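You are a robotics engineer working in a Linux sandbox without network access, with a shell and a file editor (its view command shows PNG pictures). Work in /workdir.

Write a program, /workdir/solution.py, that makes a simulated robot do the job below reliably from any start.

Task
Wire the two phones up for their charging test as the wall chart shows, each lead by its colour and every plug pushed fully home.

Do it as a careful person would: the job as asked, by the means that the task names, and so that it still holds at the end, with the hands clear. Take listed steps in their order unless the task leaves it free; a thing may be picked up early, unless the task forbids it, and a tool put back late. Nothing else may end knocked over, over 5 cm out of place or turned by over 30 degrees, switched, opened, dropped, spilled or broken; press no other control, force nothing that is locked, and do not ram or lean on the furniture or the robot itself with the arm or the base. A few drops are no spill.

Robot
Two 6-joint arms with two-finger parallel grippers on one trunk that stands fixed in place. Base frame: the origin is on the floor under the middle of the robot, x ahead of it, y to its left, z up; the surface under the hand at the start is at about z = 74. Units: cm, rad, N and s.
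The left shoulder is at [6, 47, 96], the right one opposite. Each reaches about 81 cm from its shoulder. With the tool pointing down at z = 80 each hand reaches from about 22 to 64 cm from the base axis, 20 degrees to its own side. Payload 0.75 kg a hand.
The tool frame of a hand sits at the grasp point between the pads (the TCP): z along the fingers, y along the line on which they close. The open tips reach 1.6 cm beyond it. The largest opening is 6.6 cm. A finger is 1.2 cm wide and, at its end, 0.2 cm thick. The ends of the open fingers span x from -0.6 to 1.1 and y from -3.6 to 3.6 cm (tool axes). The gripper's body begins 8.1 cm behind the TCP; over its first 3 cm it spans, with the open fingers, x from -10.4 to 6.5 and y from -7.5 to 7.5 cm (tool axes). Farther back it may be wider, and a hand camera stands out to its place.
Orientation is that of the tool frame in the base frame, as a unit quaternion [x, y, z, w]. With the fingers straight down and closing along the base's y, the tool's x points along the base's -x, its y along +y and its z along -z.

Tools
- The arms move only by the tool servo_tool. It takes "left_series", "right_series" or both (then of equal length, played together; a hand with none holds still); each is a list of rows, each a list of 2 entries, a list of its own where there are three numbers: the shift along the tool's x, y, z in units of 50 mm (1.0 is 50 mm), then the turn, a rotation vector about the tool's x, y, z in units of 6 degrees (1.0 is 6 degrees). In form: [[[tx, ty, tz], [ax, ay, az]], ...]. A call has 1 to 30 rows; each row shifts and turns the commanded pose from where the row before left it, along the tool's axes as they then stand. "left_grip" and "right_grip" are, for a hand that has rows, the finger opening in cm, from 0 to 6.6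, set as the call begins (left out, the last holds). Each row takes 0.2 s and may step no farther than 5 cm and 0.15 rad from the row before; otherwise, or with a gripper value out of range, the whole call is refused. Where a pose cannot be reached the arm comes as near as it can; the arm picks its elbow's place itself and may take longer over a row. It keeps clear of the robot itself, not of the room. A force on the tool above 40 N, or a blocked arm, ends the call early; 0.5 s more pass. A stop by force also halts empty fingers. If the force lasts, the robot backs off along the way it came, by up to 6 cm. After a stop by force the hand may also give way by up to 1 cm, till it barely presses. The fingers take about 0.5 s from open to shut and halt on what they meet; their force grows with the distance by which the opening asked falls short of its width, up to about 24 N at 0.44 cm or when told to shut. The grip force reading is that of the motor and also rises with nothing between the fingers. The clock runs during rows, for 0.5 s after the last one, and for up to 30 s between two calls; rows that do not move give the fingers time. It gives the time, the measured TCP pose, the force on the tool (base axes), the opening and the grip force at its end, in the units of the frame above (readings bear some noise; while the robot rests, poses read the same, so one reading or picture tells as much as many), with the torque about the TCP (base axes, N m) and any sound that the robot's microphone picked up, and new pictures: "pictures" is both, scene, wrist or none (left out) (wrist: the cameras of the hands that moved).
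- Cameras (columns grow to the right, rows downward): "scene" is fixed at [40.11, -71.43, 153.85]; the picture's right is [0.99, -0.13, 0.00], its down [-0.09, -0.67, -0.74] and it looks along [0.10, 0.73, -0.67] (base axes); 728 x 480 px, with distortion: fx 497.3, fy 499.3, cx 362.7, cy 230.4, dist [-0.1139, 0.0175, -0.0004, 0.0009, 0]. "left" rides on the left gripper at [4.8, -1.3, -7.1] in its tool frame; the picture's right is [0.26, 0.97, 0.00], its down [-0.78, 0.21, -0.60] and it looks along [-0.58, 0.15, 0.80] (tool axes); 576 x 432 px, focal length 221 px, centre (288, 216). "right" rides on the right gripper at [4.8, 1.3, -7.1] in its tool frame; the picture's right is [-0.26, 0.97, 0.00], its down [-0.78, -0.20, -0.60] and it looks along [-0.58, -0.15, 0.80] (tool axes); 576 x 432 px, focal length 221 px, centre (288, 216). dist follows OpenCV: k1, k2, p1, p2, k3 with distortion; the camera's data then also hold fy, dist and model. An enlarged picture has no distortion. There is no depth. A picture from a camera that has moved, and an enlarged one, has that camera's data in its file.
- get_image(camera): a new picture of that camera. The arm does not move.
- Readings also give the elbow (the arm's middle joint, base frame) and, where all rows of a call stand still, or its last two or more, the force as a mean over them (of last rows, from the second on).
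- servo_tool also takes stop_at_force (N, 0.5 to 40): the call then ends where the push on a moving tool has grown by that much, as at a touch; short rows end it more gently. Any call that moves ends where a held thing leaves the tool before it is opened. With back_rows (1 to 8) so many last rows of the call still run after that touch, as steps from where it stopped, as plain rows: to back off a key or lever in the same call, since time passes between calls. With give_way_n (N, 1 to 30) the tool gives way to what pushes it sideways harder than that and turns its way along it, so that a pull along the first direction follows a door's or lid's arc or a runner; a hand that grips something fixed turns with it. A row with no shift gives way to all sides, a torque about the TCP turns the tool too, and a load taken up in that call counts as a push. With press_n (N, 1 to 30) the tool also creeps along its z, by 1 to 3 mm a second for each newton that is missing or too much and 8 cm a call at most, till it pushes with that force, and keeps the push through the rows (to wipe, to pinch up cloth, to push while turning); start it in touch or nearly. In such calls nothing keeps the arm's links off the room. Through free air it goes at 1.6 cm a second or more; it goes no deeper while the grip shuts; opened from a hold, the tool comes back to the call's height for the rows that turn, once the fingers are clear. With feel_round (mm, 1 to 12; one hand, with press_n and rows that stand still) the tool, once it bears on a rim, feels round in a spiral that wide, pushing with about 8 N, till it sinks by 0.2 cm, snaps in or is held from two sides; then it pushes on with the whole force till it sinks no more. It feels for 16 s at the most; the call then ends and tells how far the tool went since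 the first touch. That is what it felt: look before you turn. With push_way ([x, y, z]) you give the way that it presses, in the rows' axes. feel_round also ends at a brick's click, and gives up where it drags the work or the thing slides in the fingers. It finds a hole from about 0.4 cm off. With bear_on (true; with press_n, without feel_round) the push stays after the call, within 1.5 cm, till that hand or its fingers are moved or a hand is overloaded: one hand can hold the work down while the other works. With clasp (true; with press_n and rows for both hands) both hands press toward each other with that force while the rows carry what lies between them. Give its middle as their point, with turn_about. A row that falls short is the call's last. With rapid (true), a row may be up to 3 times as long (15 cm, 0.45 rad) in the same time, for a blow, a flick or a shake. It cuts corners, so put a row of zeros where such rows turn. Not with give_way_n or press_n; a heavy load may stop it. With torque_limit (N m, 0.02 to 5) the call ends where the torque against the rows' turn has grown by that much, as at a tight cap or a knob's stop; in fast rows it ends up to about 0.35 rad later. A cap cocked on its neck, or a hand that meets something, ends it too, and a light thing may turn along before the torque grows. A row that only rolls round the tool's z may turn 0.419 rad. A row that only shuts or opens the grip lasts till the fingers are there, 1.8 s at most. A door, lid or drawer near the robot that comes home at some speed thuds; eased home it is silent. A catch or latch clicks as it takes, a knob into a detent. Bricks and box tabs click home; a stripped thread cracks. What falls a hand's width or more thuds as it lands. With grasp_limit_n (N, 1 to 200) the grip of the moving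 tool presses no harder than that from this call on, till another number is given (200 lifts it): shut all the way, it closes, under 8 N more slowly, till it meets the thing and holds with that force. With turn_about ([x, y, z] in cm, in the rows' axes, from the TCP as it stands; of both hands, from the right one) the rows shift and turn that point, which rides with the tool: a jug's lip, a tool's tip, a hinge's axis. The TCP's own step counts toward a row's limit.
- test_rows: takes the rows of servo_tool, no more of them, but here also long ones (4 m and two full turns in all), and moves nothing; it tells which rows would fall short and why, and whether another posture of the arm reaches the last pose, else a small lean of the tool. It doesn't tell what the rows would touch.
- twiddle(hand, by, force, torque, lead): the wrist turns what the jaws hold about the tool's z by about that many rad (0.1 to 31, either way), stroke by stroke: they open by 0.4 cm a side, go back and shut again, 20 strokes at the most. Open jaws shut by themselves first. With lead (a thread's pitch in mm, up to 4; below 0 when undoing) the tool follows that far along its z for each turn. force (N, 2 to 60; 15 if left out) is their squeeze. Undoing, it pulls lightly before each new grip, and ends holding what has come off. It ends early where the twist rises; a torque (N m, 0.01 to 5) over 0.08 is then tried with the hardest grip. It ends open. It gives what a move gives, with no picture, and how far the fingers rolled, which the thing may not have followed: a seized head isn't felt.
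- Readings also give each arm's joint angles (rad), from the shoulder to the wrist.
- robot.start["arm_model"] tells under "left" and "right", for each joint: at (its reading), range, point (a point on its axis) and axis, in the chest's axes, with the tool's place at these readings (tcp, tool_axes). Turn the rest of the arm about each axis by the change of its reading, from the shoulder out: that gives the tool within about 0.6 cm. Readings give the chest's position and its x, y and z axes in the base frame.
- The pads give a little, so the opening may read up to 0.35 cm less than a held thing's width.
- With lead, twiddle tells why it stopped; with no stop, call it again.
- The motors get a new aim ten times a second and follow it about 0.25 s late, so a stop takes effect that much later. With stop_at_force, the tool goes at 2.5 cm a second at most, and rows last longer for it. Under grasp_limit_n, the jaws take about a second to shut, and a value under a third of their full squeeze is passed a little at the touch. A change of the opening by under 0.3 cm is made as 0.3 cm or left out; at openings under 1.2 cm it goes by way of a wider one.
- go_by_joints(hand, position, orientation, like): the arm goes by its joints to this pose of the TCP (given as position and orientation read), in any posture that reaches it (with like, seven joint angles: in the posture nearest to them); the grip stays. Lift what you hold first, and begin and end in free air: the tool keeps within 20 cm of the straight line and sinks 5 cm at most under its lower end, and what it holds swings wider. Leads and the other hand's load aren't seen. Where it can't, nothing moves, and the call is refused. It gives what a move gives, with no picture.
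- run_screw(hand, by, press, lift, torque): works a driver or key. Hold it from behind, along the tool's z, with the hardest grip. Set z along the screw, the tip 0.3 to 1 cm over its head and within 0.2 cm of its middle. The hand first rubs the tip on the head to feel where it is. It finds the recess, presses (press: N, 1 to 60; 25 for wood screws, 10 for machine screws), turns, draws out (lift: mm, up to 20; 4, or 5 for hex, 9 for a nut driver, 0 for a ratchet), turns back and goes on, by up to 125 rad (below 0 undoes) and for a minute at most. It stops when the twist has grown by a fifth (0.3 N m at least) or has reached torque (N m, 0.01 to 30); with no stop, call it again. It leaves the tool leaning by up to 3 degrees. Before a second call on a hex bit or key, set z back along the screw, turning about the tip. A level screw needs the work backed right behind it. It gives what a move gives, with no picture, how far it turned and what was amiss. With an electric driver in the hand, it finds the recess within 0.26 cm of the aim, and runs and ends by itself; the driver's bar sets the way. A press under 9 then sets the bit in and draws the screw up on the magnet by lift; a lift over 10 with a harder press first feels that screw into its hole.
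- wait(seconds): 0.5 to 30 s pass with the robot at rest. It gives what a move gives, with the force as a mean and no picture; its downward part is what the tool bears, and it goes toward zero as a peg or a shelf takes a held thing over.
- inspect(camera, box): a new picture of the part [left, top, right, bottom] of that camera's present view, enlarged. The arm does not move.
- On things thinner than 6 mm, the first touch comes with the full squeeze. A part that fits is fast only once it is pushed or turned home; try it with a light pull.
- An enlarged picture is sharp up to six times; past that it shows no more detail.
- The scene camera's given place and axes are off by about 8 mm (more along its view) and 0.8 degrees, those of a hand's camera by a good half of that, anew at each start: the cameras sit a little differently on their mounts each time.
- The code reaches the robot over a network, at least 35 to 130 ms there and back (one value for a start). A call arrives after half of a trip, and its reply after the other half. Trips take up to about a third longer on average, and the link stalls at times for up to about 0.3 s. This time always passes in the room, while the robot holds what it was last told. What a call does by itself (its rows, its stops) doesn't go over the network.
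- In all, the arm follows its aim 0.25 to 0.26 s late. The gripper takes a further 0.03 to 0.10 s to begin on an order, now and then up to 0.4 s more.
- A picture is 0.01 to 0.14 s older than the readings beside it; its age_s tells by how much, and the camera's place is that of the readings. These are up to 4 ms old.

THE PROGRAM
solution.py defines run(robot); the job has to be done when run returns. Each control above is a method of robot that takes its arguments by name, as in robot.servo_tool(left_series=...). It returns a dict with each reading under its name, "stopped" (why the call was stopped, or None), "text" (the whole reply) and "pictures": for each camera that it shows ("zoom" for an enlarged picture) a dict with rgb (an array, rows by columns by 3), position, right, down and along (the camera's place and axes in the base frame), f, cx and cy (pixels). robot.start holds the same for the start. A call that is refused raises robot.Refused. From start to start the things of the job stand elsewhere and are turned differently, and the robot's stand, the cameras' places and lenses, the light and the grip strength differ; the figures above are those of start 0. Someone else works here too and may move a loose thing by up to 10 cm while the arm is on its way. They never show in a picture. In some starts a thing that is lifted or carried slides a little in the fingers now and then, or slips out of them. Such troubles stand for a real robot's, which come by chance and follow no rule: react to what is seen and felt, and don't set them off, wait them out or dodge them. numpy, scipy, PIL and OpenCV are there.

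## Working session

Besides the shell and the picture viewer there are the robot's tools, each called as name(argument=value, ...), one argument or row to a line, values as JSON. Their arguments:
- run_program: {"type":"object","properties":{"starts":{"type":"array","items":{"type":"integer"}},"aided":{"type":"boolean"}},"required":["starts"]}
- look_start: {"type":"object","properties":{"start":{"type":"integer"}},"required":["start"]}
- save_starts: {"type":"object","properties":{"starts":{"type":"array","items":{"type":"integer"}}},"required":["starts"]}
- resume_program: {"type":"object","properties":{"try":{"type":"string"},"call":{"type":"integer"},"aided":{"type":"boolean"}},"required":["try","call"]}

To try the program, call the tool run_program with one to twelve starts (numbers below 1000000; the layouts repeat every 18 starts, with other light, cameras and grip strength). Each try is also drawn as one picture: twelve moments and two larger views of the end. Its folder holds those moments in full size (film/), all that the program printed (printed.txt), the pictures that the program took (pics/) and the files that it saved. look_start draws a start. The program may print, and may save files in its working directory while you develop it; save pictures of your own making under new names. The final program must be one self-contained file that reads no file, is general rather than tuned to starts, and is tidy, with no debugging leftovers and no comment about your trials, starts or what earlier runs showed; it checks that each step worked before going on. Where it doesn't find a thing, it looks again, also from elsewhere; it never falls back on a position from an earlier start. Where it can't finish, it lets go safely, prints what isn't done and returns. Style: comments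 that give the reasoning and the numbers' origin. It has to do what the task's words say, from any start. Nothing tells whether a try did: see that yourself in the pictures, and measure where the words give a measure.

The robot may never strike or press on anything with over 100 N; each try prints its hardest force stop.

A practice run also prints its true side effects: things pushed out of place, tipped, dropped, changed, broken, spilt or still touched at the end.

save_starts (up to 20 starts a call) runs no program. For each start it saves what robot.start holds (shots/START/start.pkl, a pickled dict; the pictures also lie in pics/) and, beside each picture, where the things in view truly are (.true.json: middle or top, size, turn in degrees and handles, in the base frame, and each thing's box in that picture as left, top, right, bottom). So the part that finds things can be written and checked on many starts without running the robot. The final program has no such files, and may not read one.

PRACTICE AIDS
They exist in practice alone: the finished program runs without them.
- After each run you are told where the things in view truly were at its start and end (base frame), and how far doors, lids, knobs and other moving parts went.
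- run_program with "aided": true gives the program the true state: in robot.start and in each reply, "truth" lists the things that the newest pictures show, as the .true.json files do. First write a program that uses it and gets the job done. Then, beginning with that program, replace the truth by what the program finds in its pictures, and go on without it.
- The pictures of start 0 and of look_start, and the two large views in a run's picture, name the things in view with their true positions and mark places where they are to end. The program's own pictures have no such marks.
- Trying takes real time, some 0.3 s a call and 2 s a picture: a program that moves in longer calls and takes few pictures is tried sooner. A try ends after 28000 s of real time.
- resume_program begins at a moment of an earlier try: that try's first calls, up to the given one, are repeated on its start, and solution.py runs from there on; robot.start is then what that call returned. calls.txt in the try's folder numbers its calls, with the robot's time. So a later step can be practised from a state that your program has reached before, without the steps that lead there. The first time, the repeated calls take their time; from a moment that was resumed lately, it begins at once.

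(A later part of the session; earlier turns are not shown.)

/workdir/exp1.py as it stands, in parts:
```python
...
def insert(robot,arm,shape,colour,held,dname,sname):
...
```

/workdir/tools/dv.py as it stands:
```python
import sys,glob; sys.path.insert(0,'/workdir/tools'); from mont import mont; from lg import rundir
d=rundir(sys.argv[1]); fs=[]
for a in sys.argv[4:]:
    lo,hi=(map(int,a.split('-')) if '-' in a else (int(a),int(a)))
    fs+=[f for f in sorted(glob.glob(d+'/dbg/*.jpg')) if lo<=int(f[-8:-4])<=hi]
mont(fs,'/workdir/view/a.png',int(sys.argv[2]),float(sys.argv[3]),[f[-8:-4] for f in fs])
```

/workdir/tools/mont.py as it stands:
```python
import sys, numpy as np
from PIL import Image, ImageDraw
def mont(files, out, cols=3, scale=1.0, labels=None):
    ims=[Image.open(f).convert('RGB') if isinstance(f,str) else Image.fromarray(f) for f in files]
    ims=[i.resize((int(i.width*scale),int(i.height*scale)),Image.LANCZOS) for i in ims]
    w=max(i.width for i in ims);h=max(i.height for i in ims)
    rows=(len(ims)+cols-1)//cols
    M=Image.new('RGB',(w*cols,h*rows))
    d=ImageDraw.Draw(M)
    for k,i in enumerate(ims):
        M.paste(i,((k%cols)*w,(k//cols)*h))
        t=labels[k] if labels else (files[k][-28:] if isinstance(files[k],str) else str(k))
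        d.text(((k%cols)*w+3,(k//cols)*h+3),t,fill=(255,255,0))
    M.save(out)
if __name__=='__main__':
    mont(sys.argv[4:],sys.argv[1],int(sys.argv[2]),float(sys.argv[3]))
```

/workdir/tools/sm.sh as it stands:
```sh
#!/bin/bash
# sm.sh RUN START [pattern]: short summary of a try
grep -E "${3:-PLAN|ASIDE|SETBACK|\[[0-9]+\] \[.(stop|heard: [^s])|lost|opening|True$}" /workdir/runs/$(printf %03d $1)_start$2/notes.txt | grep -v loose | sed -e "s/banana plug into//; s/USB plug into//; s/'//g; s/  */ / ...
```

run_program(
  starts=[4,19,13,2,3,6,8,9],
  aided=true,
)

```text
start 4: the program ran to its end; ended at 831 s after 581 calls; force stops 0; side effects: none; picture: runs/030_start4/film.png
truly, at the start (base frame, cm): red lead middle [32.7, 2.5, 74.3]; red banana plug middle [44.2, 7.4, 74.5], turned -86.0 degrees; red banana plug middle [44.8, -0.6, 74.5], turned -86.0 degrees; black lead middle [27.1, 24.6, 74.3]; black banana plug middle [39.6, 24.0, 74.5], turned -112.0 degrees; black banana plug middle [36.6, 16.5, 74.5], turned -112.0 degrees; blue lead middle [30.3, -2.7, 74.3]; blue wide usb plug middle [40.9, 3.3, 74.5], turned -80.0 degrees; blue small usb plug middle [42.3, -4.6, 74.4], turned -80.0 degrees; white lead middle [28.9, -18.2, 74.2]; white wide usb plug middle [40.3, -14.3, 74.5], turned -91.0 degrees; white small usb plug middle [40.3, -22.3, 74.4], turned -91.0 degrees; bench supply middle [60.8, 31.3, 81.5], turned -83.0 degrees; charge meter middle [59.8, 11.3, 78.8], turned -86.0 degrees
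truly, at the end (base frame, cm): red lead middle [39.6, 19.7, 76.1]; red banana plug middle [50.6, 27.1, 78.0], turned -83.0 degrees; red banana plug middle [51.5, 13.8, 78.0], turned -86.0 degrees; black lead middle [39.3, 24.7, 76.0]; black banana plug middle [49.9, 33.1, 78.0], turned -83.0 degrees; black banana plug middle [51.3, 18.3, 78.0], turned -86.0 degrees; blue lead middle [44.2, -9.5, 76.0]; blue wide usb plug middle [51.9, 3.2, 78.0], turned -82.0 degrees; blue small usb plug middle [56.2, -19.4, 78.0], turned -86.0 degrees; white lead middle [42.8, -1.7, 76.1]; white wide usb plug middle [51.6, 8.0, 78.0], turned -85.0 degrees; white small usb plug middle [55.3, -8.4, 78.0], turned -85.0 degrees; bench supply middle [60.8, 31.3, 81.5], turned -83.0 degrees

start 19: the program ran to its end; ended at 1067 s after 734 calls; force stops 0; side effects: none; picture: runs/030_start19/film.png
truly, at the start (base frame, cm): red lead middle [31.0, 0.8, 74.3]; red banana plug middle [41.2, 8.0, 74.5], turned -73.0 degrees; red banana plug middle [43.5, 0.4, 74.5], turned -73.0 degrees; black lead middle [25.8, 20.2, 74.3]; black banana plug middle [35.0, 28.6, 74.5], turned -66.0 degrees; black banana plug middle [38.2, 21.2, 74.5], turned -66.0 degrees; blue lead middle [25.7, -2.7, 74.3]; blue wide usb plug middle [37.0, 1.7, 74.5], turned -88.0 degrees; blue small usb plug middle [37.2, -6.3, 74.4], turned -88.0 degrees; white lead middle [32.2, -18.4, 74.2]; white wide usb plug middle [42.9, -12.8, 74.5], turned -82.0 degrees; white small usb plug middle [44.1, -20.7, 74.4], turned -82.0 degrees; charge meter middle [59.7, 4.8, 78.8], turned -94.0 degrees; bench supply middle [62.1, 24.9, 81.5], turned -83.0 degrees; phone holder middle [62.2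, -19.0, 76.3], turned -85.0 degrees
truly, at the end (base frame, cm): red lead middle [40.4, 14.8, 76.1]; red banana plug middle [51.9, 20.7, 78.0], turned -83.0 degrees; red banana plug middle [51.8, 8.3, 78.0], turned -94.0 degrees; black lead middle [40.2, 19.1, 76.2]; black banana plug middle [51.2, 26.6, 78.0], turned -83.0 degrees; black banana plug middle [52.0, 12.8, 78.0], turned -94.0 degrees; blue lead middle [42.6, -14.2, 76.0]; blue wide usb plug middle [50.8, -2.2, 77.9], turned -95.0 degrees; blue small usb plug middle [53.8, -25.3, 78.1], turned -86.0 degrees; white lead middle [41.7, -5.7, 76.2]; white wide usb plug middle [51.1, 2.5, 78.0], turned -92.0 degrees; white small usb plug middle [52.8, -14.4, 77.9], turned -84.0 degrees; bench supply middle [62.1, 24.9, 81.5], turned -83.0 degrees

start 13: the program ran to its end; ended at 855 s after 576 calls; force stops 0; side effects: none; picture: runs/030_start13/film.png
truly, at the start (base frame, cm): red lead middle [31.0, -2.3, 74.3]; red banana plug middle [42.2, 3.4, 74.5], turned -82.0 degrees; red banana plug middle [43.2, -4.4, 74.5], turned -80.0 degrees; black lead middle [31.0, 24.7, 74.3]; black banana plug middle [42.8, 28.7, 74.5], turned -90.0 degrees; black banana plug middle [42.8, 20.7, 74.5], turned -90.0 degrees; blue lead middle [27.5, -11.9, 74.3]; blue wide usb plug middle [38.3, -3.9, 74.5], turned -62.0 degrees; blue small usb plug middle [38.0, -12.1, 74.4], turned -68.0 degrees; white lead middle [30.3, -25.1, 74.2]; white wide usb plug middle [42.4, -25.8, 74.5], turned -113.0 degrees; white small usb plug middle [39.3, -33.2, 74.4], turned -113.0 degrees; charge meter middle [58.0, 0.5, 78.8], turned -90.0 degrees; bench supply middle [65.9, 19.6, 81.5], turned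 -86.0 degrees
truly, at the end (base frame, cm): red lead middle [41.5, 11.3, 76.0]; red banana plug middle [55.6, 15.8, 78.0], turned -86.0 degrees; red banana plug middle [49.8, 3.5, 78.0], turned -90.0 degrees; black lead middle [41.3, 16.1, 76.0]; black banana plug middle [55.1, 21.8, 78.0], turned -86.0 degrees; black banana plug middle [49.9, 8.0, 78.0], turned -90.0 degrees; blue lead middle [38.5, -17.4, 75.9]; blue wide usb plug middle [49.6, -7.1, 78.0], turned -88.0 degrees; blue small usb plug middle [47.6, -28.6, 77.9], turned -91.0 degrees; white lead middle [37.9, -9.0, 76.1]; white wide usb plug middle [49.5, -2.4, 78.0], turned -87.0 degrees; white small usb plug middle [47.8, -17.6, 78.0], turned -91.0 degrees; phone holder middle [56.7, -23.3, 76.3], turned -91.0 degrees

start 2: the program ran to its end; ended at 988 s after 623 calls; force stops 0; side effects: none; picture: runs/030_start2/film.png
truly, at the start (base frame, cm): red lead middle [29.6, 0.0, 74.3]; red banana plug middle [41.8, -2.6, 74.5], turned -121.0 degrees; red banana plug middle [37.7, -9.5, 74.5], turned -121.0 degrees; black lead middle [34.0, 10.6, 74.3]; black banana plug middle [46.4, 11.9, 74.5], turned -103.0 degrees; black banana plug middle [44.7, 4.1, 74.5], turned -103.0 degrees; blue lead middle [27.1, -17.4, 74.2]; blue wide usb plug middle [39.0, -15.1, 74.5], turned -99.0 degrees; blue small usb plug middle [37.8, -23.0, 74.4], turned -99.0 degrees; white lead middle [30.0, -33.2, 74.2]; white wide usb plug middle [41.6, -29.6, 74.5], turned -92.0 degrees; white small usb plug middle [41.3, -37.6, 74.4], turned -92.0 degrees; charge meter middle [58.0, -9.5, 78.8], turned -90.0 degrees; bench supply middle [63.8, 11.0, 81.5], turned -77.0 degrees;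 phone holder middle [61.3, -33.0, 76.3], turned -98.0 degrees
truly, at the end (base frame, cm): red lead middle [40.7, 0.3, 76.1]; red banana plug middle [54.1, 5.7, 78.0], turned -77.0 degrees; red banana plug middle [49.9, -6.5, 78.0], turned -90.0 degrees; black lead middle [46.0, 3.8, 75.6]; black banana plug middle [52.8, 11.5, 78.0], turned -77.0 degrees; black banana plug middle [41.7, 11.4, 74.9], turned 53.0 degrees; blue lead middle [40.1, -26.9, 76.0]; blue wide usb plug middle [49.6, -17.1, 78.0], turned -89.0 degrees; blue small usb plug middle [51.6, -37.0, 78.0], turned -102.0 degrees; white lead middle [40.6, -19.8, 76.2]; white wide usb plug middle [49.7, -12.3, 78.0], turned -90.0 degrees; white small usb plug middle [53.2, -26.3, 78.1], turned -98.0 degrees; phone holder middle [61.3, -33.0, 76.3], turned -98.0 degrees
Not done: black banana plug into meter MINUS: the socket cannot be reached with the plug.

start 3: the program ran to its end; ended at 769 s after 536 calls; force stops 0; side effects: none; picture: runs/030_start3/film.png
truly, at the start (base frame, cm): red lead middle [32.9, 20.5, 74.3]; red banana plug middle [45.3, 21.3, 74.5], turned -105.0 degrees; red banana plug middle [43.2, 13.6, 74.5], turned -105.0 degrees; black lead middle [26.1, 30.7, 74.3]; black banana plug middle [38.0, 34.4, 74.5], turned -91.0 degrees; black banana plug middle [37.8, 26.4, 74.5], turned -91.0 degrees; blue lead middle [31.0, -5.9, 74.2]; blue wide usb plug middle [42.4, -1.9, 74.5], turned -90.0 degrees; blue small usb plug middle [42.4, -9.9, 74.4], turned -90.0 degrees; white lead middle [28.3, -17.2, 74.2]; white wide usb plug middle [40.0, -14.4, 74.5], turned -96.0 degrees; white small usb plug middle [39.2, -22.4, 74.4], turned -96.0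 degrees; phone holder middle [58.5, -14.9, 76.3], turned -86.0 degrees; bench supply middle [61.8, 30.6, 81.5], turned -83.0 degrees; charge meter middle [60.5, 9.2, 78.8], turned -88.0 degrees
truly, at the end (base frame, cm): red lead middle [40.6, 18.1, 76.1]; red banana plug middle [51.6, 26.3, 78.0], turned -83.0 degrees; red banana plug middle [52.3, 11.9, 78.0], turned -88.0 degrees; black lead middle [40.2, 23.6, 76.0]; black banana plug middle [50.8, 32.2, 78.0], turned -83.0 degrees; black banana plug middle [52.1, 16.3, 78.0], turned -88.0 degrees; blue lead middle [41.1, -9.7, 76.0]; blue wide usb plug middle [52.3, 1.2, 78.0], turned -84.0 degrees; blue small usb plug middle [50.0, -21.0, 78.0], turned -88.0 degrees; white lead middle [40.2, -0.8, 76.1]; white wide usb plug middle [52.2, 6.0, 78.0], turned -84.0 degrees; white small usb plug middle [49.2, -10.1, 78.1], turned -86.0 degrees; bench supply middle [61.8, 30.6, 81.5], turned -83.0 degrees

start 6: the program ran to its end; ended at 998 s after 664 calls; force stops 0; side effects: none; picture: runs/030_start6/film.png
truly, at the start (base frame, cm): red lead middle [31.5, -3.6, 74.3]; red banana plug middle [41.5, 5.6, 74.5], turned -62.0 degrees; red banana plug middle [42.5, -2.0, 74.6], turned -56.0 degrees; black lead middle [36.0, 22.8, 74.3]; black banana plug middle [46.5, 29.5, 74.5], turned -76.0 degrees; black banana plug middle [48.4, 21.7, 74.5], turned -76.0 degrees; blue lead middle [31.6, -8.0, 74.3]; blue wide usb plug middle [44.6, -8.5, 74.5], turned -105.0 degrees; blue small usb plug middle [40.2, -14.7, 74.4], turned -105.0 degrees; white lead middle [28.6, -32.8, 74.2]; white wide usb plug middle [37.7, -24.8, 74.5], turned -68.0 degrees; white small usb plug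 middle [40.7, -32.3, 74.4], turned -68.0 degrees; charge meter middle [58.0, 0.5, 78.8], turned -90.0 degrees; bench supply middle [67.1, 19.1, 81.5], turned -93.0 degrees; phone holder middle [57.7, -25.0, 76.3], turned -90.0 degrees
truly, at the end (base frame, cm): red lead middle [43.9, 6.7, 76.2]; red banana plug middle [56.4, 16.7, 78.0], turned -93.0 degrees; red banana plug middle [50.0, 3.5, 78.0], turned -89.0 degrees; black lead middle [42.4, 17.4, 76.0]; black banana plug middle [56.7, 22.8, 78.0], turned -94.0 degrees; black banana plug middle [50.0, 8.0, 78.0], turned -90.0 degrees; blue lead middle [42.2, -14.3, 77.1]; blue wide usb plug middle [49.6, -6.8, 77.9], turned -96.0 degrees; blue small usb plug middle [48.7, -30.4, 78.0], turned -94.0 degrees; white lead middle [38.5, -10.5, 76.1]; white wide usb plug middle [49.7, -2.3, 78.0], turned -89.0 degrees; white small usb plug middle [48.8, -19.4, 78.0], turned -92.0 degrees; phone holder middle [57.7, -25.0, 76.3], turned -90.0 degrees

start 8: the program ran to its end; ended at 689 s after 467 calls; force stops 0; side effects: none; picture: runs/030_start8/film.png
truly, at the start (base frame, cm): red lead middle [36.1, 14.1, 74.3]; red banana plug middle [48.4, 16.0, 74.5], turned -100.0 degrees; red banana plug middle [47.0, 8.1, 74.5], turned -100.0 degrees; black lead middle [34.7, 27.6, 74.3]; black banana plug middle [45.8, 33.4, 74.5], turned -81.0 degrees; black banana plug middle [47.0, 25.5, 74.5], turned -81.0 degrees; blue lead middle [33.9, -2.8, 74.2]; blue wide usb plug middle [46.0, -3.7, 74.5], turned -114.0 degrees; blue small usb plug middle [42.7, -11.0, 74.4], turned -114.0 degrees; white lead middle [34.5, -16.9, 74.2]; white wide usb plug middle [46.3, -19.3, 74.5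], turned -121.0 degrees; white small usb plug middle [42.2, -26.2, 74.4], turned -121.0 degrees; charge meter middle [62.0, 5.0, 78.8], turned -85.0 degrees; phone holder middle [61.8, -19.3, 76.3], turned -95.0 degrees; bench supply middle [66.7, 25.0, 81.5], turned -82.0 degrees
truly, at the end (base frame, cm): red lead middle [43.8, 13.9, 76.0]; red banana plug middle [56.6, 20.5, 78.0], turned -82.0 degrees; red banana plug middle [53.7, 7.3, 78.0], turned -85.0 degrees; black lead middle [43.3, 18.8, 76.1]; black banana plug middle [55.8, 26.4, 78.0], turned -81.0 degrees; black banana plug middle [53.3, 11.8, 78.0], turned -85.0 degrees; blue lead middle [43.0, -13.1, 76.0]; blue wide usb plug middle [54.3, -3.2, 77.9], turned -85.0 degrees; blue small usb plug middle [52.4, -24.0, 78.0], turned -97.0 degrees; white lead middle [42.7, -5.1, 76.0]; white small usb plug middle [53.3, -13.1, 78.0], turned -95.0 degrees

start 9: the program ran to its end; ended at 794 s after 551 calls; force stops 0; side effects: none; picture: runs/030_start9/film.png
truly, at the start (base frame, cm): red lead middle [34.3, 10.0, 74.3]; red banana plug middle [46.5, 12.7, 74.5], turned -96.0 degrees; red banana plug middle [45.7, 4.7, 74.5], turned -96.0 degrees; black lead middle [25.3, 27.8, 74.3]; black banana plug middle [36.1, 34.1, 74.5], turned -78.0 degrees; black banana plug middle [37.7, 26.3, 74.5], turned -78.0 degrees; blue lead middle [27.2, -0.2, 74.2]; blue wide usb plug middle [39.1, 2.3, 74.5], turned -98.0 degrees; blue small usb plug middle [38.0, -5.6, 74.4], turned -98.0 degrees; white lead middle [28.0, -18.9, 74.2]; white wide usb plug middle [38.7, -13.4, 74.5], turned -82.0 degrees; white small usb plug middle [39.9, -21.4, 74.4], turned -82.0 degrees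; charge meter middle [59.3, 11.1, 78.8], turned -89.0 degrees; phone holder middle [65.4, -14.4, 76.3], turned -94.0 degrees; bench supply middle [66.7, 31.6, 81.5], turned -79.0 degrees
truly, at the end (base frame, cm): red lead middle [43.9, 19.8, 78.7]; red banana plug middle [56.8, 26.6, 78.0], turned -79.0 degrees; red banana plug middle [51.2, 14.0, 78.0], turned -89.0 degrees; black lead middle [42.2, 26.3, 76.0]; black banana plug middle [55.7, 32.5, 78.0], turned -79.0 degrees; black banana plug middle [51.1, 18.5, 78.0], turned -89.0 degrees; blue lead middle [43.7, -8.8, 76.0]; blue wide usb plug middle [51.0, 3.4, 78.0], turned -87.0 degrees; blue small usb plug middle [56.1, -19.1, 78.0], turned -96.0 degrees; white lead middle [43.4, -1.4, 76.2]; white wide usb plug middle [51.0, 8.2, 78.0], turned -89.0 degrees; white small usb plug middle [56.9, -8.2, 78.0], turned -94.0 degrees
```

```bash
cd /workdir; cat tools/seat.py; for s in 2 19 6; do echo == $s; bash tools/sm.sh 30 $s; done
```

```text
"""seat.py RUN.START... : how each plug sits in its socket (truth), whenever that changes"""
import sys; sys.path.insert(0,'/workdir/tools'); from lg import *
FR={'meter':7,'supply':9.3,'holder':7.6}
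SO={'supply':{'black':3,'red':-3},'meter':{'black':7.6,'red':3.04,'white':-2.85,'blue':-7.6},'holder':{'white':5.5,'blue':-5.5}}
BACK={'banana':1.05,'wide':1.35,'small':1.3}
def seats(T,dev):
    for t in T:
        for k in FR:
            if k in t['name']: dev[k]=t
    for t in T:
        if 'plug' not in t['name']: continue
        col,sh=t['name'].split()[:2]
        for k,d in dev.items():
            if col in SO[k]:
                h=np.radians(d['yaw']+90); v=np.array(t['centre'][:2])-d['centre'][:2]
                x=v@[np.cos(h),np.sin(h)]+FR[k]+BACK[sh]; y=v@[-np.sin(h),np.cos(h)]-SO[k][col]
                if abs(x)<0.9 and abs(y)<.9 and t['centre'][2]>77: yield (col,k),(round(float(x),2),int(t['yaw']-d['yaw']),t['tilt']-90)
if __name__=='__main__':
  for run in sys.argv[1:]:
    L=load(rundir(run)); dev={}; H={}; print('==',run)
    for n,name,kw,d in L:
        for l in d.get('text','').split('\n'):
            if l.startswith('heard'): H.setdefault(('heard',''),[]).append((n,l[7:11]))
        if d.get('pictures'):
          for key,v in seats(d.get('truth') or [],dev):
            h=H.setdefault(key,[])
            if v[0]>-0.15 and not h or h and (abs(v[0]-h[-1][1])>.08 or abs(v[1]-h[-1][2])>1 or abs(v[2]-h[-1][3])>1): h.append((n,*v))
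    for key,h in H.items(): print(*key,' '.join(str(x).replace(' ','').replace("'",'') for x in h))
== 2
52 R PLAN blue wide meter OUT B 0.77 right 52 0 0.77
85 R push 13 [0.53 0.03 0.09] [-7.02 2.59 -2.76] True
100 R PLAN white wide meter OUT A 0.74 right 52 0 0.74
135 R push 14 [0.7 0.03 0.12] [-11.46 1.55 -0.21] True
161 L PLAN black supply MINUS 0.95 left 52 0 0.95
167 L SETBACK black supply MINUS the plug is not where it was
192 L PLAN black supply MINUS 0.95 left 52 0 0.95
224 L push 14 [ 1.47 -0.03 -0.04] [-9.76 -2.94 -1.96] True
246 L ASIDE black meter MINUS [48.07 1.75 74.55] [ 0. 0. -5.] [47. 8. 74.55] [ 0. 0. -0.6] 64 False
279 L ASIDE black meter MINUS [45.62 6.67 74.55] [ -0. -0. -178.3] [44. 10. 74.55] [ 0. 0. -0.6] 88 False
306 L PLAN red supply PLUS 0.75 left 46 -15 0.76
337 L push 14 [ 1.3 -0.02 -0.01] [-6.48 -6.86 -4.44] True
349 L PLAN black meter MINUS 0.0 None 0 0 0.86
349 L ASIDE black meter MINUS [40.85 11.61 74.55] [ 0. 0. 141.5] [41. -2. 74.55] [ 0. 0. -0.6] 76 False
354 L SETBACK black meter MINUS the plug is not where it was
377 L PLAN black meter MINUS 0.0 None 0 0 0.86
377 L ASIDE black meter MINUS [40.87 11.57 74.55] [ 0. 0. 141.3] [41. -2. 74.55] [ 0. 0. -0.6] 76 False
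383 L SETBACK black meter MINUS the plug is not where it was
406 R ASIDE white small holder white phone [ 41.73 -38.48 74.41] [ 0. 0. -54.1] [ 41. -42. 74.41] [ 0. 0. -8.5] 64 False
426 R PLAN blue small holder blue phone 0.81 right 46 0 0.81
457 R push 13 [ 0.59 -0.01 0.05] [-6.23 1.12 -3.84] True
465 R PLAN white small holder white phone 0.98 right 58 0 0.97
496 R push 14 [ 0.52 -0.05 -0.01] [-7.22 2.73 -3.37] True
506 L PLAN red meter PLUS 0.62 left 58 -30 0.71
541 L push 14 [ 1.31 -0. 0.04] [-3.74 -7.72 -8.31] True
552 L PLAN black meter MINUS 0.0 None 0 0 0.86
552 L ASIDE black meter MINUS [40.83 11.59 74.55] [ 0. 0. 141.5] [39. 8. 74.55] [ 0. 0. -0.7] 76 False
557 L SETBACK black meter MINUS the plug is not where it was
568 L PLAN black meter MINUS 0.0 None 0 0 0.86
568 L SETBACK black meter MINUS the socket cannot be reached with the plug
577 L PLAN black meter MINUS 0.0 None 0 0 0.86
577 L SETBACK black meter MINUS the socket cannot be reached with the plug
586 L PLAN black meter MINUS 0.0 None 0 0 0.85
586 L SETBACK black meter MINUS the socket cannot be reached with the plug
== 19
69 L ASIDE blue wide meter OUT B [38.51 1.93 74.48] [0. 0. 1.8] [47. -3. 74.48] [ 0. 0. -3.6] 64 False
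93 L PLAN red supply PLUS 0.95 left 52 0 0.95
126 L push 15 [ 1.48 0.01 -0.1 ] [-10.33 -2.55 -0.82] True
140 L PLAN black meter MINUS 0.83 left 58 0 0.83
177 L push 14 [ 1.28 -0.01 -0.07] [-6.77 -2.91 -3.34] True
192 L PLAN black supply MINUS 0.95 left 52 0 0.95
227 L push 15 [ 1.47 -0.02 -0.04] [-9.62 -1.61 -1.66] True
246 L ASIDE red meter PLUS [45.06 -0.86 74.55] [ 0. 0. -34.] [46. 4. 74.55] [ 0. 0. -3.7] 82 True
260 L opening 1.43
262 L SETBACK red meter PLUS a cord is caught in the fingers
284 L ASIDE red meter PLUS [45.94 -0.54 74.55] [ 0. 0. -37.4] [47. 5. 74.55] [ 0. 0. -3.8] 82 True
307 R PLAN blue wide meter OUT B 0.39 left 52 0 0.69
340 L push 13 [ 0.52 -0.02 0.01] [-8.6 -0.28 -4.34] True
362 L PLAN red meter PLUS 0.88 left 58 0 0.88
398 L push 14 [ 1.2 -0.02 -0.01] [-7.96 -2.54 -2.69] True
413 R ASIDE white small holder white phone [ 45.44 -20.51 74.41] [0. 0. 8.1] [ 45. -17. 74.41] [0. 0. 5.7] 64 False
434 R PLAN blue small holder blue phone 0.87 right 64 0 0.87
465 R push 14 [0.47 0.05 0.06] [-7.03 1.95 -4.16] True
473 R PLAN white wide meter OUT A 0.0 None 0 0 0.93
473 R ASIDE white wide meter OUT A [ 44.36 -13.21 74.48] [0. 0. 5.8] [39. 2. 74.48] [ 0. 0. -3.5] 64 False
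 [483] [heard: pop]
491 R PLAN white small holder white phone 0.98 right 58 0 0.97
520 R push 13 [0.49 0.02 0.01] [-8.47 0.38 -1.41] True
527 L ASIDE white wide meter OUT A [39.08 2.52 74.48] [ 0. 0. 36.] [46. 4. 74.48] [ 0. 0. -3.5] 82 True
545 R PLAN white wide meter OUT A 0.72 left 52 0 0.93
578 L push 13 [0.48 0. 0.06] [-8.52 -2.38 -0.93] True
625 R ASIDE blue small holder blue phone [ 47.89 -13.57 74.41] [ 0. 0. -17.1] [48. -9. 74.41] [0. 0. 5.7] 82 True
647 R ASIDE blue small holder blue phone [48.09 -9.05 74.41] [0. 0. 2.7] [48. -5. 74.41] [0. 0. 5.7] 82 True
663 R PLAN blue small holder blue phone 0.87 right 64 0 0.87
694 R push 13 [0.48 0.04 0.04] [-8.34 0.59 -2.87] True
== 6
52 R PLAN blue wide meter OUT B 0.91 right 58 0 0.91
91 R push 11.5 [0.42 0. 0.08] [-6.95 2.54 -1.62] True
113 L PLAN red supply PLUS 0.91 left 52 0 0.95
144 L push 14 [ 1.45 -0.01 -0.01] [-6.42 -2.68 -2.23] True
154 L PLAN black meter MINUS 0.89 left 52 0 0.89
195 L push 14 [1.3 0.02 0.02] [-9.25 -3.73 -0.57] True
208 L PLAN red meter PLUS 0.66 right 46 30 0.92
247 R push 15 [ 1.5 -0.02 0.04] [-8.36 5.14 -4.83] True
260 L PLAN black supply MINUS 0.8 left 40 0 0.8
320 L SETBACK black supply MINUS the plug cannot be made out in the fingers
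337 L PLAN black supply MINUS 0.8 left 40 0 0.8
379 L SETBACK black supply MINUS the plug cannot be made out in the fingers
396 R ASIDE blue small holder blue phone [ 39.79 -13.89 74.41] [ 0. 0. -75.] [ 46. -15. 74.41] [ 0. 0. -0.2] 64 False
417 R PLAN white wide meter OUT A 0.51 right 52 0 0.74
453 R push 14 [0.43 0.01 0.03] [-9.54 2.93 -0.95] True
465 R PLAN white small holder white phone 0.98 right 58 0 0.97
493 R push 13 [ 0.46 -0.03 0.01] [-7.2 2.41 -1.78] True
500 R PLAN blue small holder blue phone 0.74 right 70 0 0.88
531 R push 14 [ 0.45 -0.09 -0.1 ] [-9.86 0.87 -1.58] True
539 L PLAN black supply MINUS 0.8 left 40 0 0.8
556 L SETBACK black supply MINUS the plug cannot be made out in the fingers
566 L PLAN black supply MINUS 0.8 left 40 0 0.8
574 L SETBACK black supply MINUS the plug is not where it was
584 L PLAN black supply MINUS 0.8 left 40 0 0.8
625 L push 16 [ 1.61 0.03 -0.12] [-7.3 -2.94 -3.97] True
```

```bash
cd /workdir && awk '($1>=150 && $1<=167) || ($1>=225 && $1<=300) || ($1>=349 && $1<=354)' runs/030_start2/notes.txt | grep -vE "spot" | sed 's/  */ /g' | cut -c1-150; python3 tools/tw.py 30.2 black 0.5 150 360
```

```text
150 R loose white small USB [ 41.72 -38.51 74.82] [ 0.7 1. -54.1] [1.0, 0.28] 95 False False
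150 R OPTIONS [('blue', 'holder', 1), ('white', 'holder', 1)]
154 L loose black banana [45.63 3.17 74.01] [ -3.6 1. -13.7] [0.97] 97 False False
155 L loose black banana [47.48 11.16 74.15] [ 4.9 -0.1 -13. ] [0.97] 98 False False
156 L loose blue small USB [ 39.35 -25.95 74.5 ] [ 0.8 -1.8 -35.7] [1.0, 0.27] 90 False False
157 L loose red banana [ 38.21 -10.5 74.69] [ -0.1 -0.4 -31.3] [1.0] 96 True False
158 L loose red banana [42.4 -3.69 74.64] [ 0.9 0.4 -31.6] [1.0] 98 False False
159 L loose white small USB [ 47.3 -15.77 74.67] [ 0.1 -0.2 0.1] [0.29, 0.26] 28 False False
160 L loose white small USB [ 31.92 -17.54 74.88] [ -0.1 -0.2 -154. ] [0.23, 0.17] 23 False False
161 L loose white small USB [ 38.98 -15.66 74.9 ] [-0. 0.1 10.3] [0.29, 0.29] 30 False False
161 L OPTIONS [('red', 'meter', 8), ('red', 'supply', 1), ('black', 'supply', 0), ('black', 'meter', 1)]
161 L PLAN black banana plug into supply MINUS 0.95 left 52 0 0.95
163 L plug [47.64 11.41 74.36] [ 2.5 -1.9 -13.3] off [ 0.16 0.26 -0.19] 0.9 83
165 L plug [47.59 11.4 74.56] [ 1.9 -2.8 -13.2] off [-0.04 -0.02 0.2 ] 0.69 60
165 L take [0.13 0.33 2.46] [0.14 0.33 2.43] [0.5 0.8 0.1] [-2.11 2.4 1.94]
167 L plug [46.26 11.9 74.16] [ -0.1 -0.9 -18.4] off [-1.34 0.5 -0.4 ] 0.34 28
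167 L SETBACK black banana plug into supply MINUS the plug is not where it was
232 L loose black banana [48.07 1.75 73.97] [-6.8 -0.4 -5. ] [0.94] 93 False False
233 L loose blue small USB [ 39.35 -25.99 74.51] [ 0.8 -1.7 -35.7] [1.0, 0.27] 90 False False
234 L loose red banana [ 38.2 -10.51 74.71] [ -0. -0.4 -31.3] [1.0] 96 True False
235 L loose red banana [42.4 -3.72 74.65] [ 0.8 0.4 -31.6] [1.0] 98 False False
236 L loose white small USB [ 47.24 -15.74 74.77] [ 0.1 -0.2 0.2] [0.29, 0.27] 28 False False
237 L loose white small USB [ 31.94 -17.55 74.9 ] [ -0. -0.2 -154.3] [0.24, 0.21] 24 False False
238 L loose white small USB [ 38.99 -15.74 74.82] [-0.1 0.3 10.2] [0.29, 0.29] 30 False False
238 L OPTIONS [('red', 'meter', 8), ('red', 'supply', 1), ('black', 'meter', 1)]
242 R loose black banana [48.14 2.77 73.71] [ 0.3 -0. -4.6] [0.96] 97 False False
243 R loose blue small USB [ 39.3 -25.74 74.28] [ -0.9 2.1 -37.3] [1.0, 0.38] 101 False False
244 R loose red banana [42.49 -3.45 74.59] [ 1. -0.7 -31.8] [1.0] 99 False False
245 R loose red banana [ 38.27 -10.31 74.67] [ -1.1 0.1 -31.7] [1.0] 99 True False
246 R loose white small USB [ 41.72 -38.49 74.79] [ 0.8 0.6 -54. ] [1.0, 0.25] 96 False False
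246 R OPTIONS [('blue', 'holder', 1), ('white', 'holder', 1)]
246 L ASIDE black banana plug into meter MINUS [48.07 1.75 74.55] [ 0. 0. -5.] [47. 8. 74.55] [ 0. 0. -0.6] 64 False
249 L plug [48.22 2.23 74.24] [ 3.7 -1.2 -4.4] off [ 0.15 0.48 -0.31] 0.92 87
251 L plug [48.13 2.18 74.54] [ 4.1 -1.5 -4.5] off [-0.09 -0.05 0.3 ] 0.82 75
251 L take [0.14 0.56 2.25] [0.15 0.58 2.22] [-0.4 0.8 0.4] [-3.46 5.8 1.38]
253 L plug [47.91 2.15 74.74] [ 0.7 -0.3 -4.6] off [-0.22 -0.03 0.2 ] 0.88 73
253 L take [ 0.29 -0.25 0.22] [ 0.27 -0.28 0.26] [ 3.4 -1.5 -0. ] [-5.73 7.56 6.23]
264 L loose black banana [45.62 6.67 74.27] [ 0.2 0.8 -178.3] [0.79] 75 False False
265 L loose blue small USB [ 39.34 -25.98 74.51] [ 0.8 -1.9 -35.7] [1.0, 0.28] 90 False False
266 L loose red banana [ 38.2 -10.52 74.7 ] [ 0. -0.4 -31.3] [1.0] 96 True False
267 L loose red banana [42.39 -3.72 74.64] [ 0.7 0.3 -31.6] [1.0] 98 False False
268 L loose white small USB [ 46.89 -15.71 74.78] [ 0.1 -0.3 0.9] [0.3, 0.27] 29 False False
269 L loose white wide USB [ 32.39 -17.24 75.07] [ 0.3 0. -169.8] [0.21, 0.23] 24 True False
270 L loose white small USB [ 38.83 -15.69 74.92] [-0. 0.4 10.3] [0.29, 0.29] 30 False False
271 L loose white small USB [ 34.82 -16.64 74.99] [ -0.5 -0. -162.6] [0.28, 0.24] 29 False False
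271 L OPTIONS [('red', 'meter', 8), ('red', 'supply', 1), ('black', 'meter', 1)]
275 R loose black banana [48.68 7.77 73.69] [-1.1 0.1 1.6] [0.95] 94 False False
276 R loose blue small USB [ 39.32 -25.72 74.35] [ -1.3 1.9 -37.4] [1.0, 0.36] 102 False False
277 R loose red banana [42.51 -3.42 74.61] [ 1. -0.6 -31.7] [1.0] 99 False False
278 R loose red banana [ 38.29 -10.29 74.71] [ -1. 0.1 -31.7] [1.0] 99 True False
279 R loose white small USB [ 41.74 -38.47 74.81] [ 0.9 0.9 -54.1] [1.0, 0.26] 95 False False
279 R OPTIONS [('blue', 'holder', 1), ('white', 'holder', 1)]
279 L ASIDE black banana plug into meter MINUS [45.62 6.67 74.55] [ -0. -0. -178.3] [44. 10. 74.55] [ 0. 0. -0.6] 88 False
283 L plug [45.38 6.69 74.57] [ 0.1 -4.4 -178.3] off [-0.24 0.02 0.02] 0.8 81
285 L plug [45.3 6.67 74.56] [ -0.8 -9. -178.2] off [-0.08 -0.01 -0.01] 0.76 74
285 L take [-0.09 0.18 2.74] [-0.09 0.23 2.72] [-2.8 0.5 0.7] [-4.64 4.73 1.22]
287 L plug [45.64 6.83 74.48] [ 1.2 13.1 179.2] off [ 0.35 0.16 -0.09] 0.67 65
287 L take [0.24 0.21 0.54] [0.24 0.31 0.53] [-2.4 0.3 2.1] [-7.67 7.13 8.68]
299 L loose black banana [40.78 11.53 74.68] [ -2. -10.2 141.9] [0.97] 93 False False
300 L loose blue small USB [ 39.39 -25.98 74.5 ] [ 0.8 -1.9 -35.7] [1.0, 0.28] 90 False False
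349 L loose white small USB [ 38.06 -15.68 74.96] [ -0.1 -0.2 -179. ] [0.27, 0.25] 24 True True
349 L OPTIONS [('red', 'meter', 2), ('black', 'meter', 0)]
349 L PLAN black banana plug into meter MINUS 0.0 None 0 0 0.86
349 L ASIDE black banana plug into meter MINUS [40.85 11.61 74.55] [ 0. 0. 141.5] [41. -2. 74.55] [ 0. 0. -0.6] 76 False
352 L plug [40.84 11.77 75.83] [ -3.6 -4.1 135.6] off [-0.01 0.16 1.28] 0.58 56
354 L plug [40.68 11.88 75.46] [ -4.9 -4. 136.6] off [-0.16 0.11 -0.37] 0.49 46
354 L SETBACK black banana plug into meter MINUS the plug is not where it was
202 black bana 0 46.2 11.6 77.1 h -14 t 90
204 black bana 0 45.9 10.2 85.1 h 13 t 90
206 black bana 0 46.5 10.0 78.4 h 13 t 91
206 black bana 1 44.7 4.0 74.5 h -4 t 90
207 black bana 0 48.6 10.6 77.8 h 13 t 91
210 black bana 0 50.2 11.2 77.9 h 14 t 91
210 black bana 1 45.3 3.7 74.5 h 4 t 90
214 black bana 0 51.3 11.3 78.0 h 13 t 91
214 black bana 1 46.1 3.3 74.5 h 1 t 90
218 black bana 0 52.1 11.4 78.0 h 13 t 91
220 black bana 1 46.7 2.8 74.5 h -2 t 90
224 black bana 0 52.8 11.5 78.0 h 13 t 91
254 black bana 1 47.0 2.1 74.6 h -4 t 90
256 black bana 1 46.6 2.9 76.0 h -4 t 89
257 black bana 1 45.9 8.5 79.9 h 0 t 89
258 black bana 1 46.4 7.9 76.1 h 0 t 91
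259 black bana 1 47.3 7.4 74.5 h 3 t 90
286 black bana 1 47.9 7.5 74.5 h 1 t 90
290 black bana 1 47.3 7.6 76.3 h 3 t 88
291 black bana 1 41.2 10.1 81.3 h 163 t 90
292 black bana 1 41.9 10.0 81.3 h -179 t 90
293 black bana 1 42.1 9.4 76.2 h -179 t 89
294 black bana 1 41.5 11.0 74.9 h 149 t 73
295 black bana 1 41.7 11.4 74.9 h 143 t 73
```

```bash
cd /workdir && python3 - <<'EOF'
import sys; sys.path.insert(0,'tools')
from mont import mont
import glob,re
print(''.join(l for l in open('runs/030_start6/notes.txt') if re.match(r'(2[6-9]\d|3[0-7]\d|5[4-7]\d) L (held|MISS|SWEEP|SETB|plug)',l)).replace('  ',' ')[:3500])
fs=[f'runs/030_start2/dbg/{n:04d}.jpg' for n in (165,167,264,352,354)]+[f'runs/030_start6/dbg/{n:04d}.jpg' for n in (574,)]
mont(fs,'view/a.png',3,0.8,[f[14:] for f in fs])
EOF
```

```text
262 L plug [47.18 30.24 74.65] [ 0. -0.8 33.4] off [0.01 0.02 0.1 ] 0.8 67
264 L plug [47.12 30.15 74.76] [ 0. -0.8 33.3] off [-0.06 -0.09 0.12] 0.89 72
266 L plug [46.95 30.  74.67] [ 0.  0.3 33.9] off [-0.17 -0.14 -0.09] 0.68 50
270 L held change [0.22 0.04 0.19] [-0.3 -1.1 -0.4] 0.96 25 0.97
275 L held change [ 0.22 -0.01 -0.55] [-0.4 9.2 -0.6] 0.62 26 0.97
278 L held change [0.  0.01 0.03] [-0.1 -0.5 -0. ] 0.73 30 0.97
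280 L held change [ 0.02 0.  -0.03] [-0.  0.6 -0. ] 0.68 21 0.97
282 L SWEEP 0 [-0.61 -0.79] [0.56 0.22 0.19] [-4.59 0.99 1.14]
284 L held change [ 0.01 0.  -0.01] [-0.  0.2 -0. ] 0.68 21 0.97
286 L held change [-0. 0. 0.] [-0.1 -0.1 -0. ] 0.65 20 0.97
288 L held change [ 0.  -0.  -0.01] [-0.  0.1 -0. ] 0.65 20 0.97
288 L MISS the plug does not go in
292 L held change [-0.  -0.15 0.12] [-0.7 -5.5 -0.5] 0.56 18 0.97
295 L held change [ 0.08 -0.  0.03] [-0.1 1.8 0. ] 0.45 9 0.97
295 L MISS the plug has shifted in the fingers
298 L held change [-0.01 0.14 -0.12] [0.4 5.3 0.5] 0.6 25 0.97
301 L held change [-0.02 0.  -0. ] [-0.1 0.2 -0.1] 0.71 22 0.97
303 L held change [0.01 0.  0. ] [-0. -0.1 0. ] 0.58 18 0.97
305 L held change [ 0.01 0.  -0. ] [-0.  0.1 -0.1] 0.61 19 0.97
305 L SWEEP -0.1 [-0.62 -0.78] [0.57 0.06 0.3 ] [-2.51 0.71 0.8 ]
307 L held change [ 0.03 -0.01 0. ] [ 0. -0.1 0.1] 0.61 19 0.97
309 L held change [ 0.02 0.  -0.01] [-0.  0.1 0. ] 0.68 21 0.97
311 L held change [-0.01 0.  -0. ] [-0. 0. -0.] 0.68 21 0.97
311 L MISS the plug does not go in
315 L held change [-0.11 -0.18 0.11] [ 0.1 -5.3 -0.1] 0.44 14 0.97
320 L SETBACK black banana plug into supply MINUS the plug cannot be made out in the fingers
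340 L plug [44.92 26.44 74.66] [-0. -1. 37.6] off [0.07 0.03 0.11] 0.85 71
342 L plug [44.82 26.32 74.76] [-0.1 -0.9 37.5] off [-0.09 -0.13 0.1 ] 0.91 74
344 L plug [45.08 26.56 74.63] [ 1.7 -1.6 36.5] off [ 0.26 0.25 -0.14] 0.64 48
348 L held change [-0.38 0.01 0.29] [-1.6 0.7 0.7] 0.96 27 1.0
353 L held change [ 0.17 0.  -0.46] [-0.4 8.8 -0.2] 0.6 25 1.0
362 L held change [ 0.03 -0.  0.02] [ 0. -0.3 0.1] 0.71 30 0.97
364 L held change [0. 0. 0.] [ 0. -0.1 0.1] 0.67 28 0.97
364 L SWEEP 0 [-0.61 -0.79] [0.46 0.08 0.16] [-3.33 0.62 0.81]
366 L held change [-0.02 0.  0. ] [ 0. -0.1 -0. ] 0.71 30 0.97
368 L held change [-0.01 0.  -0.02] [-0.  0.5 -0.1] 0.74 32 0.97
370 L held change [ 0.02 -0.  0.03] [ 0. -0.8 0. ] 0.74 31 0.97
370 L MISS the plug does not go in
374 L held change [ 0.09 -0.17 0.03] [ 0.1 -4.5 -0.4] 0.41 14 0.97
379 L SETBACK black banana plug into supply MINUS the plug cannot be made out in the fingers
541 L plug [47.32 23.09 74.64] [ 0.4 -0.8 21. ] off [-0.07 0.02 0.09] 0.87 72
543 L plug [47.21 22.98 74.74] [-0.1 -0.3 20.9] off [-0.11 -0.11 0.1 ] 0.96 78
545 L plug [46.52 22.64 74.73] [-0.  2. 23.5] off [-0.69 -0.34 -0.02] 0.62 45
547 L plug [46.39 22.64 74.74] [-0.  3.6 24.9] off [-0.13 0.01 0.01] 0.62 45
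552 L held change [-0.4 -0.24 -0.36] [-0.2 26.3 0.9] 0.31 10 1.0
556 L SETBACK black banana plug into supply MINUS the plug cannot be made out in the fingers
568 L plug [48.15 27.19 74.67] [-0.3 -0.9 30.3] off [-0.1 -0.11 0.12] 0.94 79
570 L plug [48.09 27.1 74.75] [-0.1 -0.6 30.2] off [-0.07 -0.09 0.07] 0.89 71
572 L plug [47.91 26.95 74.68] [ 0.2 0.1 31. ] off [-0.18 -0.16 -0.06] 0.62 45
574 L plug [48.36 27.52 74.26] [-0.7 3.4 31.5] off [ 0.45 0.57 -0.42] 0.51 37
574 L SETBACK black banana plug into supply MINUS the plug is not where it was
```

View /workdir/view/a.png

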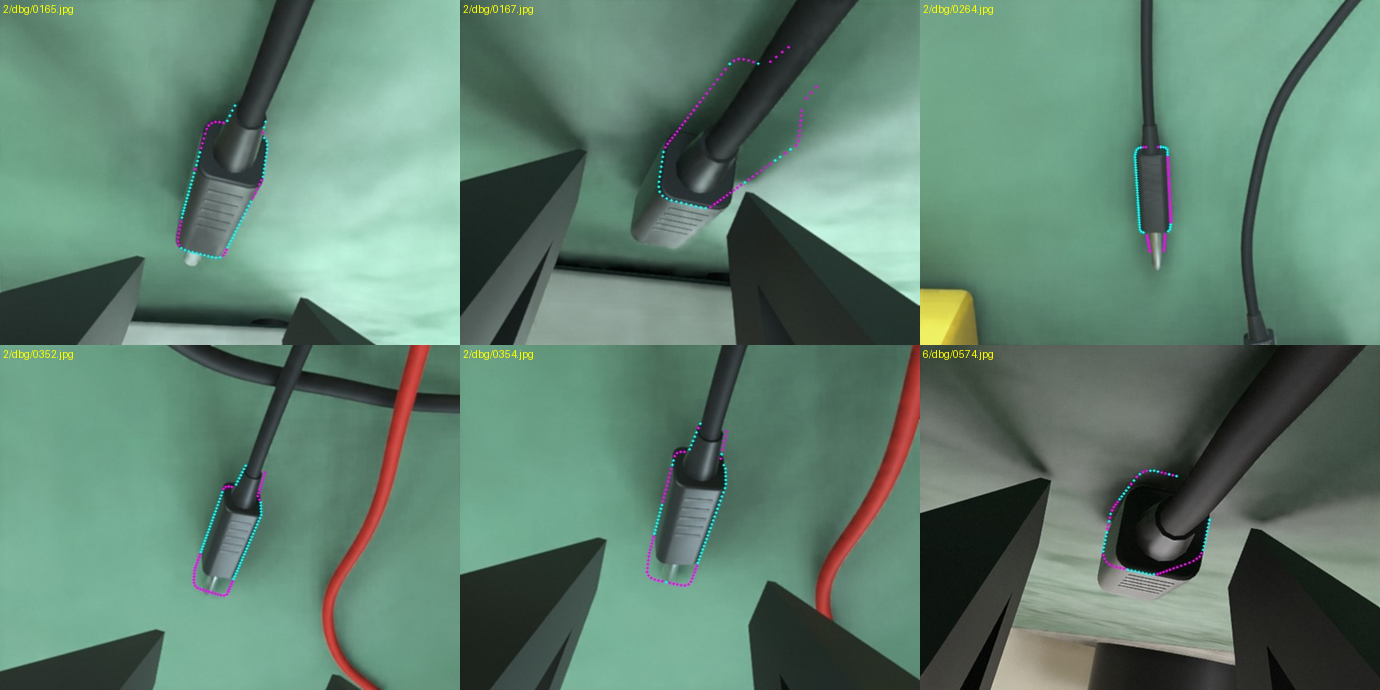

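```bash
cd /workdir && python3 tools/dv.py 30.6 3 0.8 270 275 276 292 552 584-596 && ls runs/030_start6/dbg | awk -F. '$1>=584 && $1<=600' | tr '\n' ' '; python3 tools/dv.py 30.6 3 0.8 270 275 276 280 292 552
```

```text
0584.jpg 0586.jpg 0588.jpg 0590.jpg 0592.jpg 0594.jpg 0598.jpg 0600.jpg 
```

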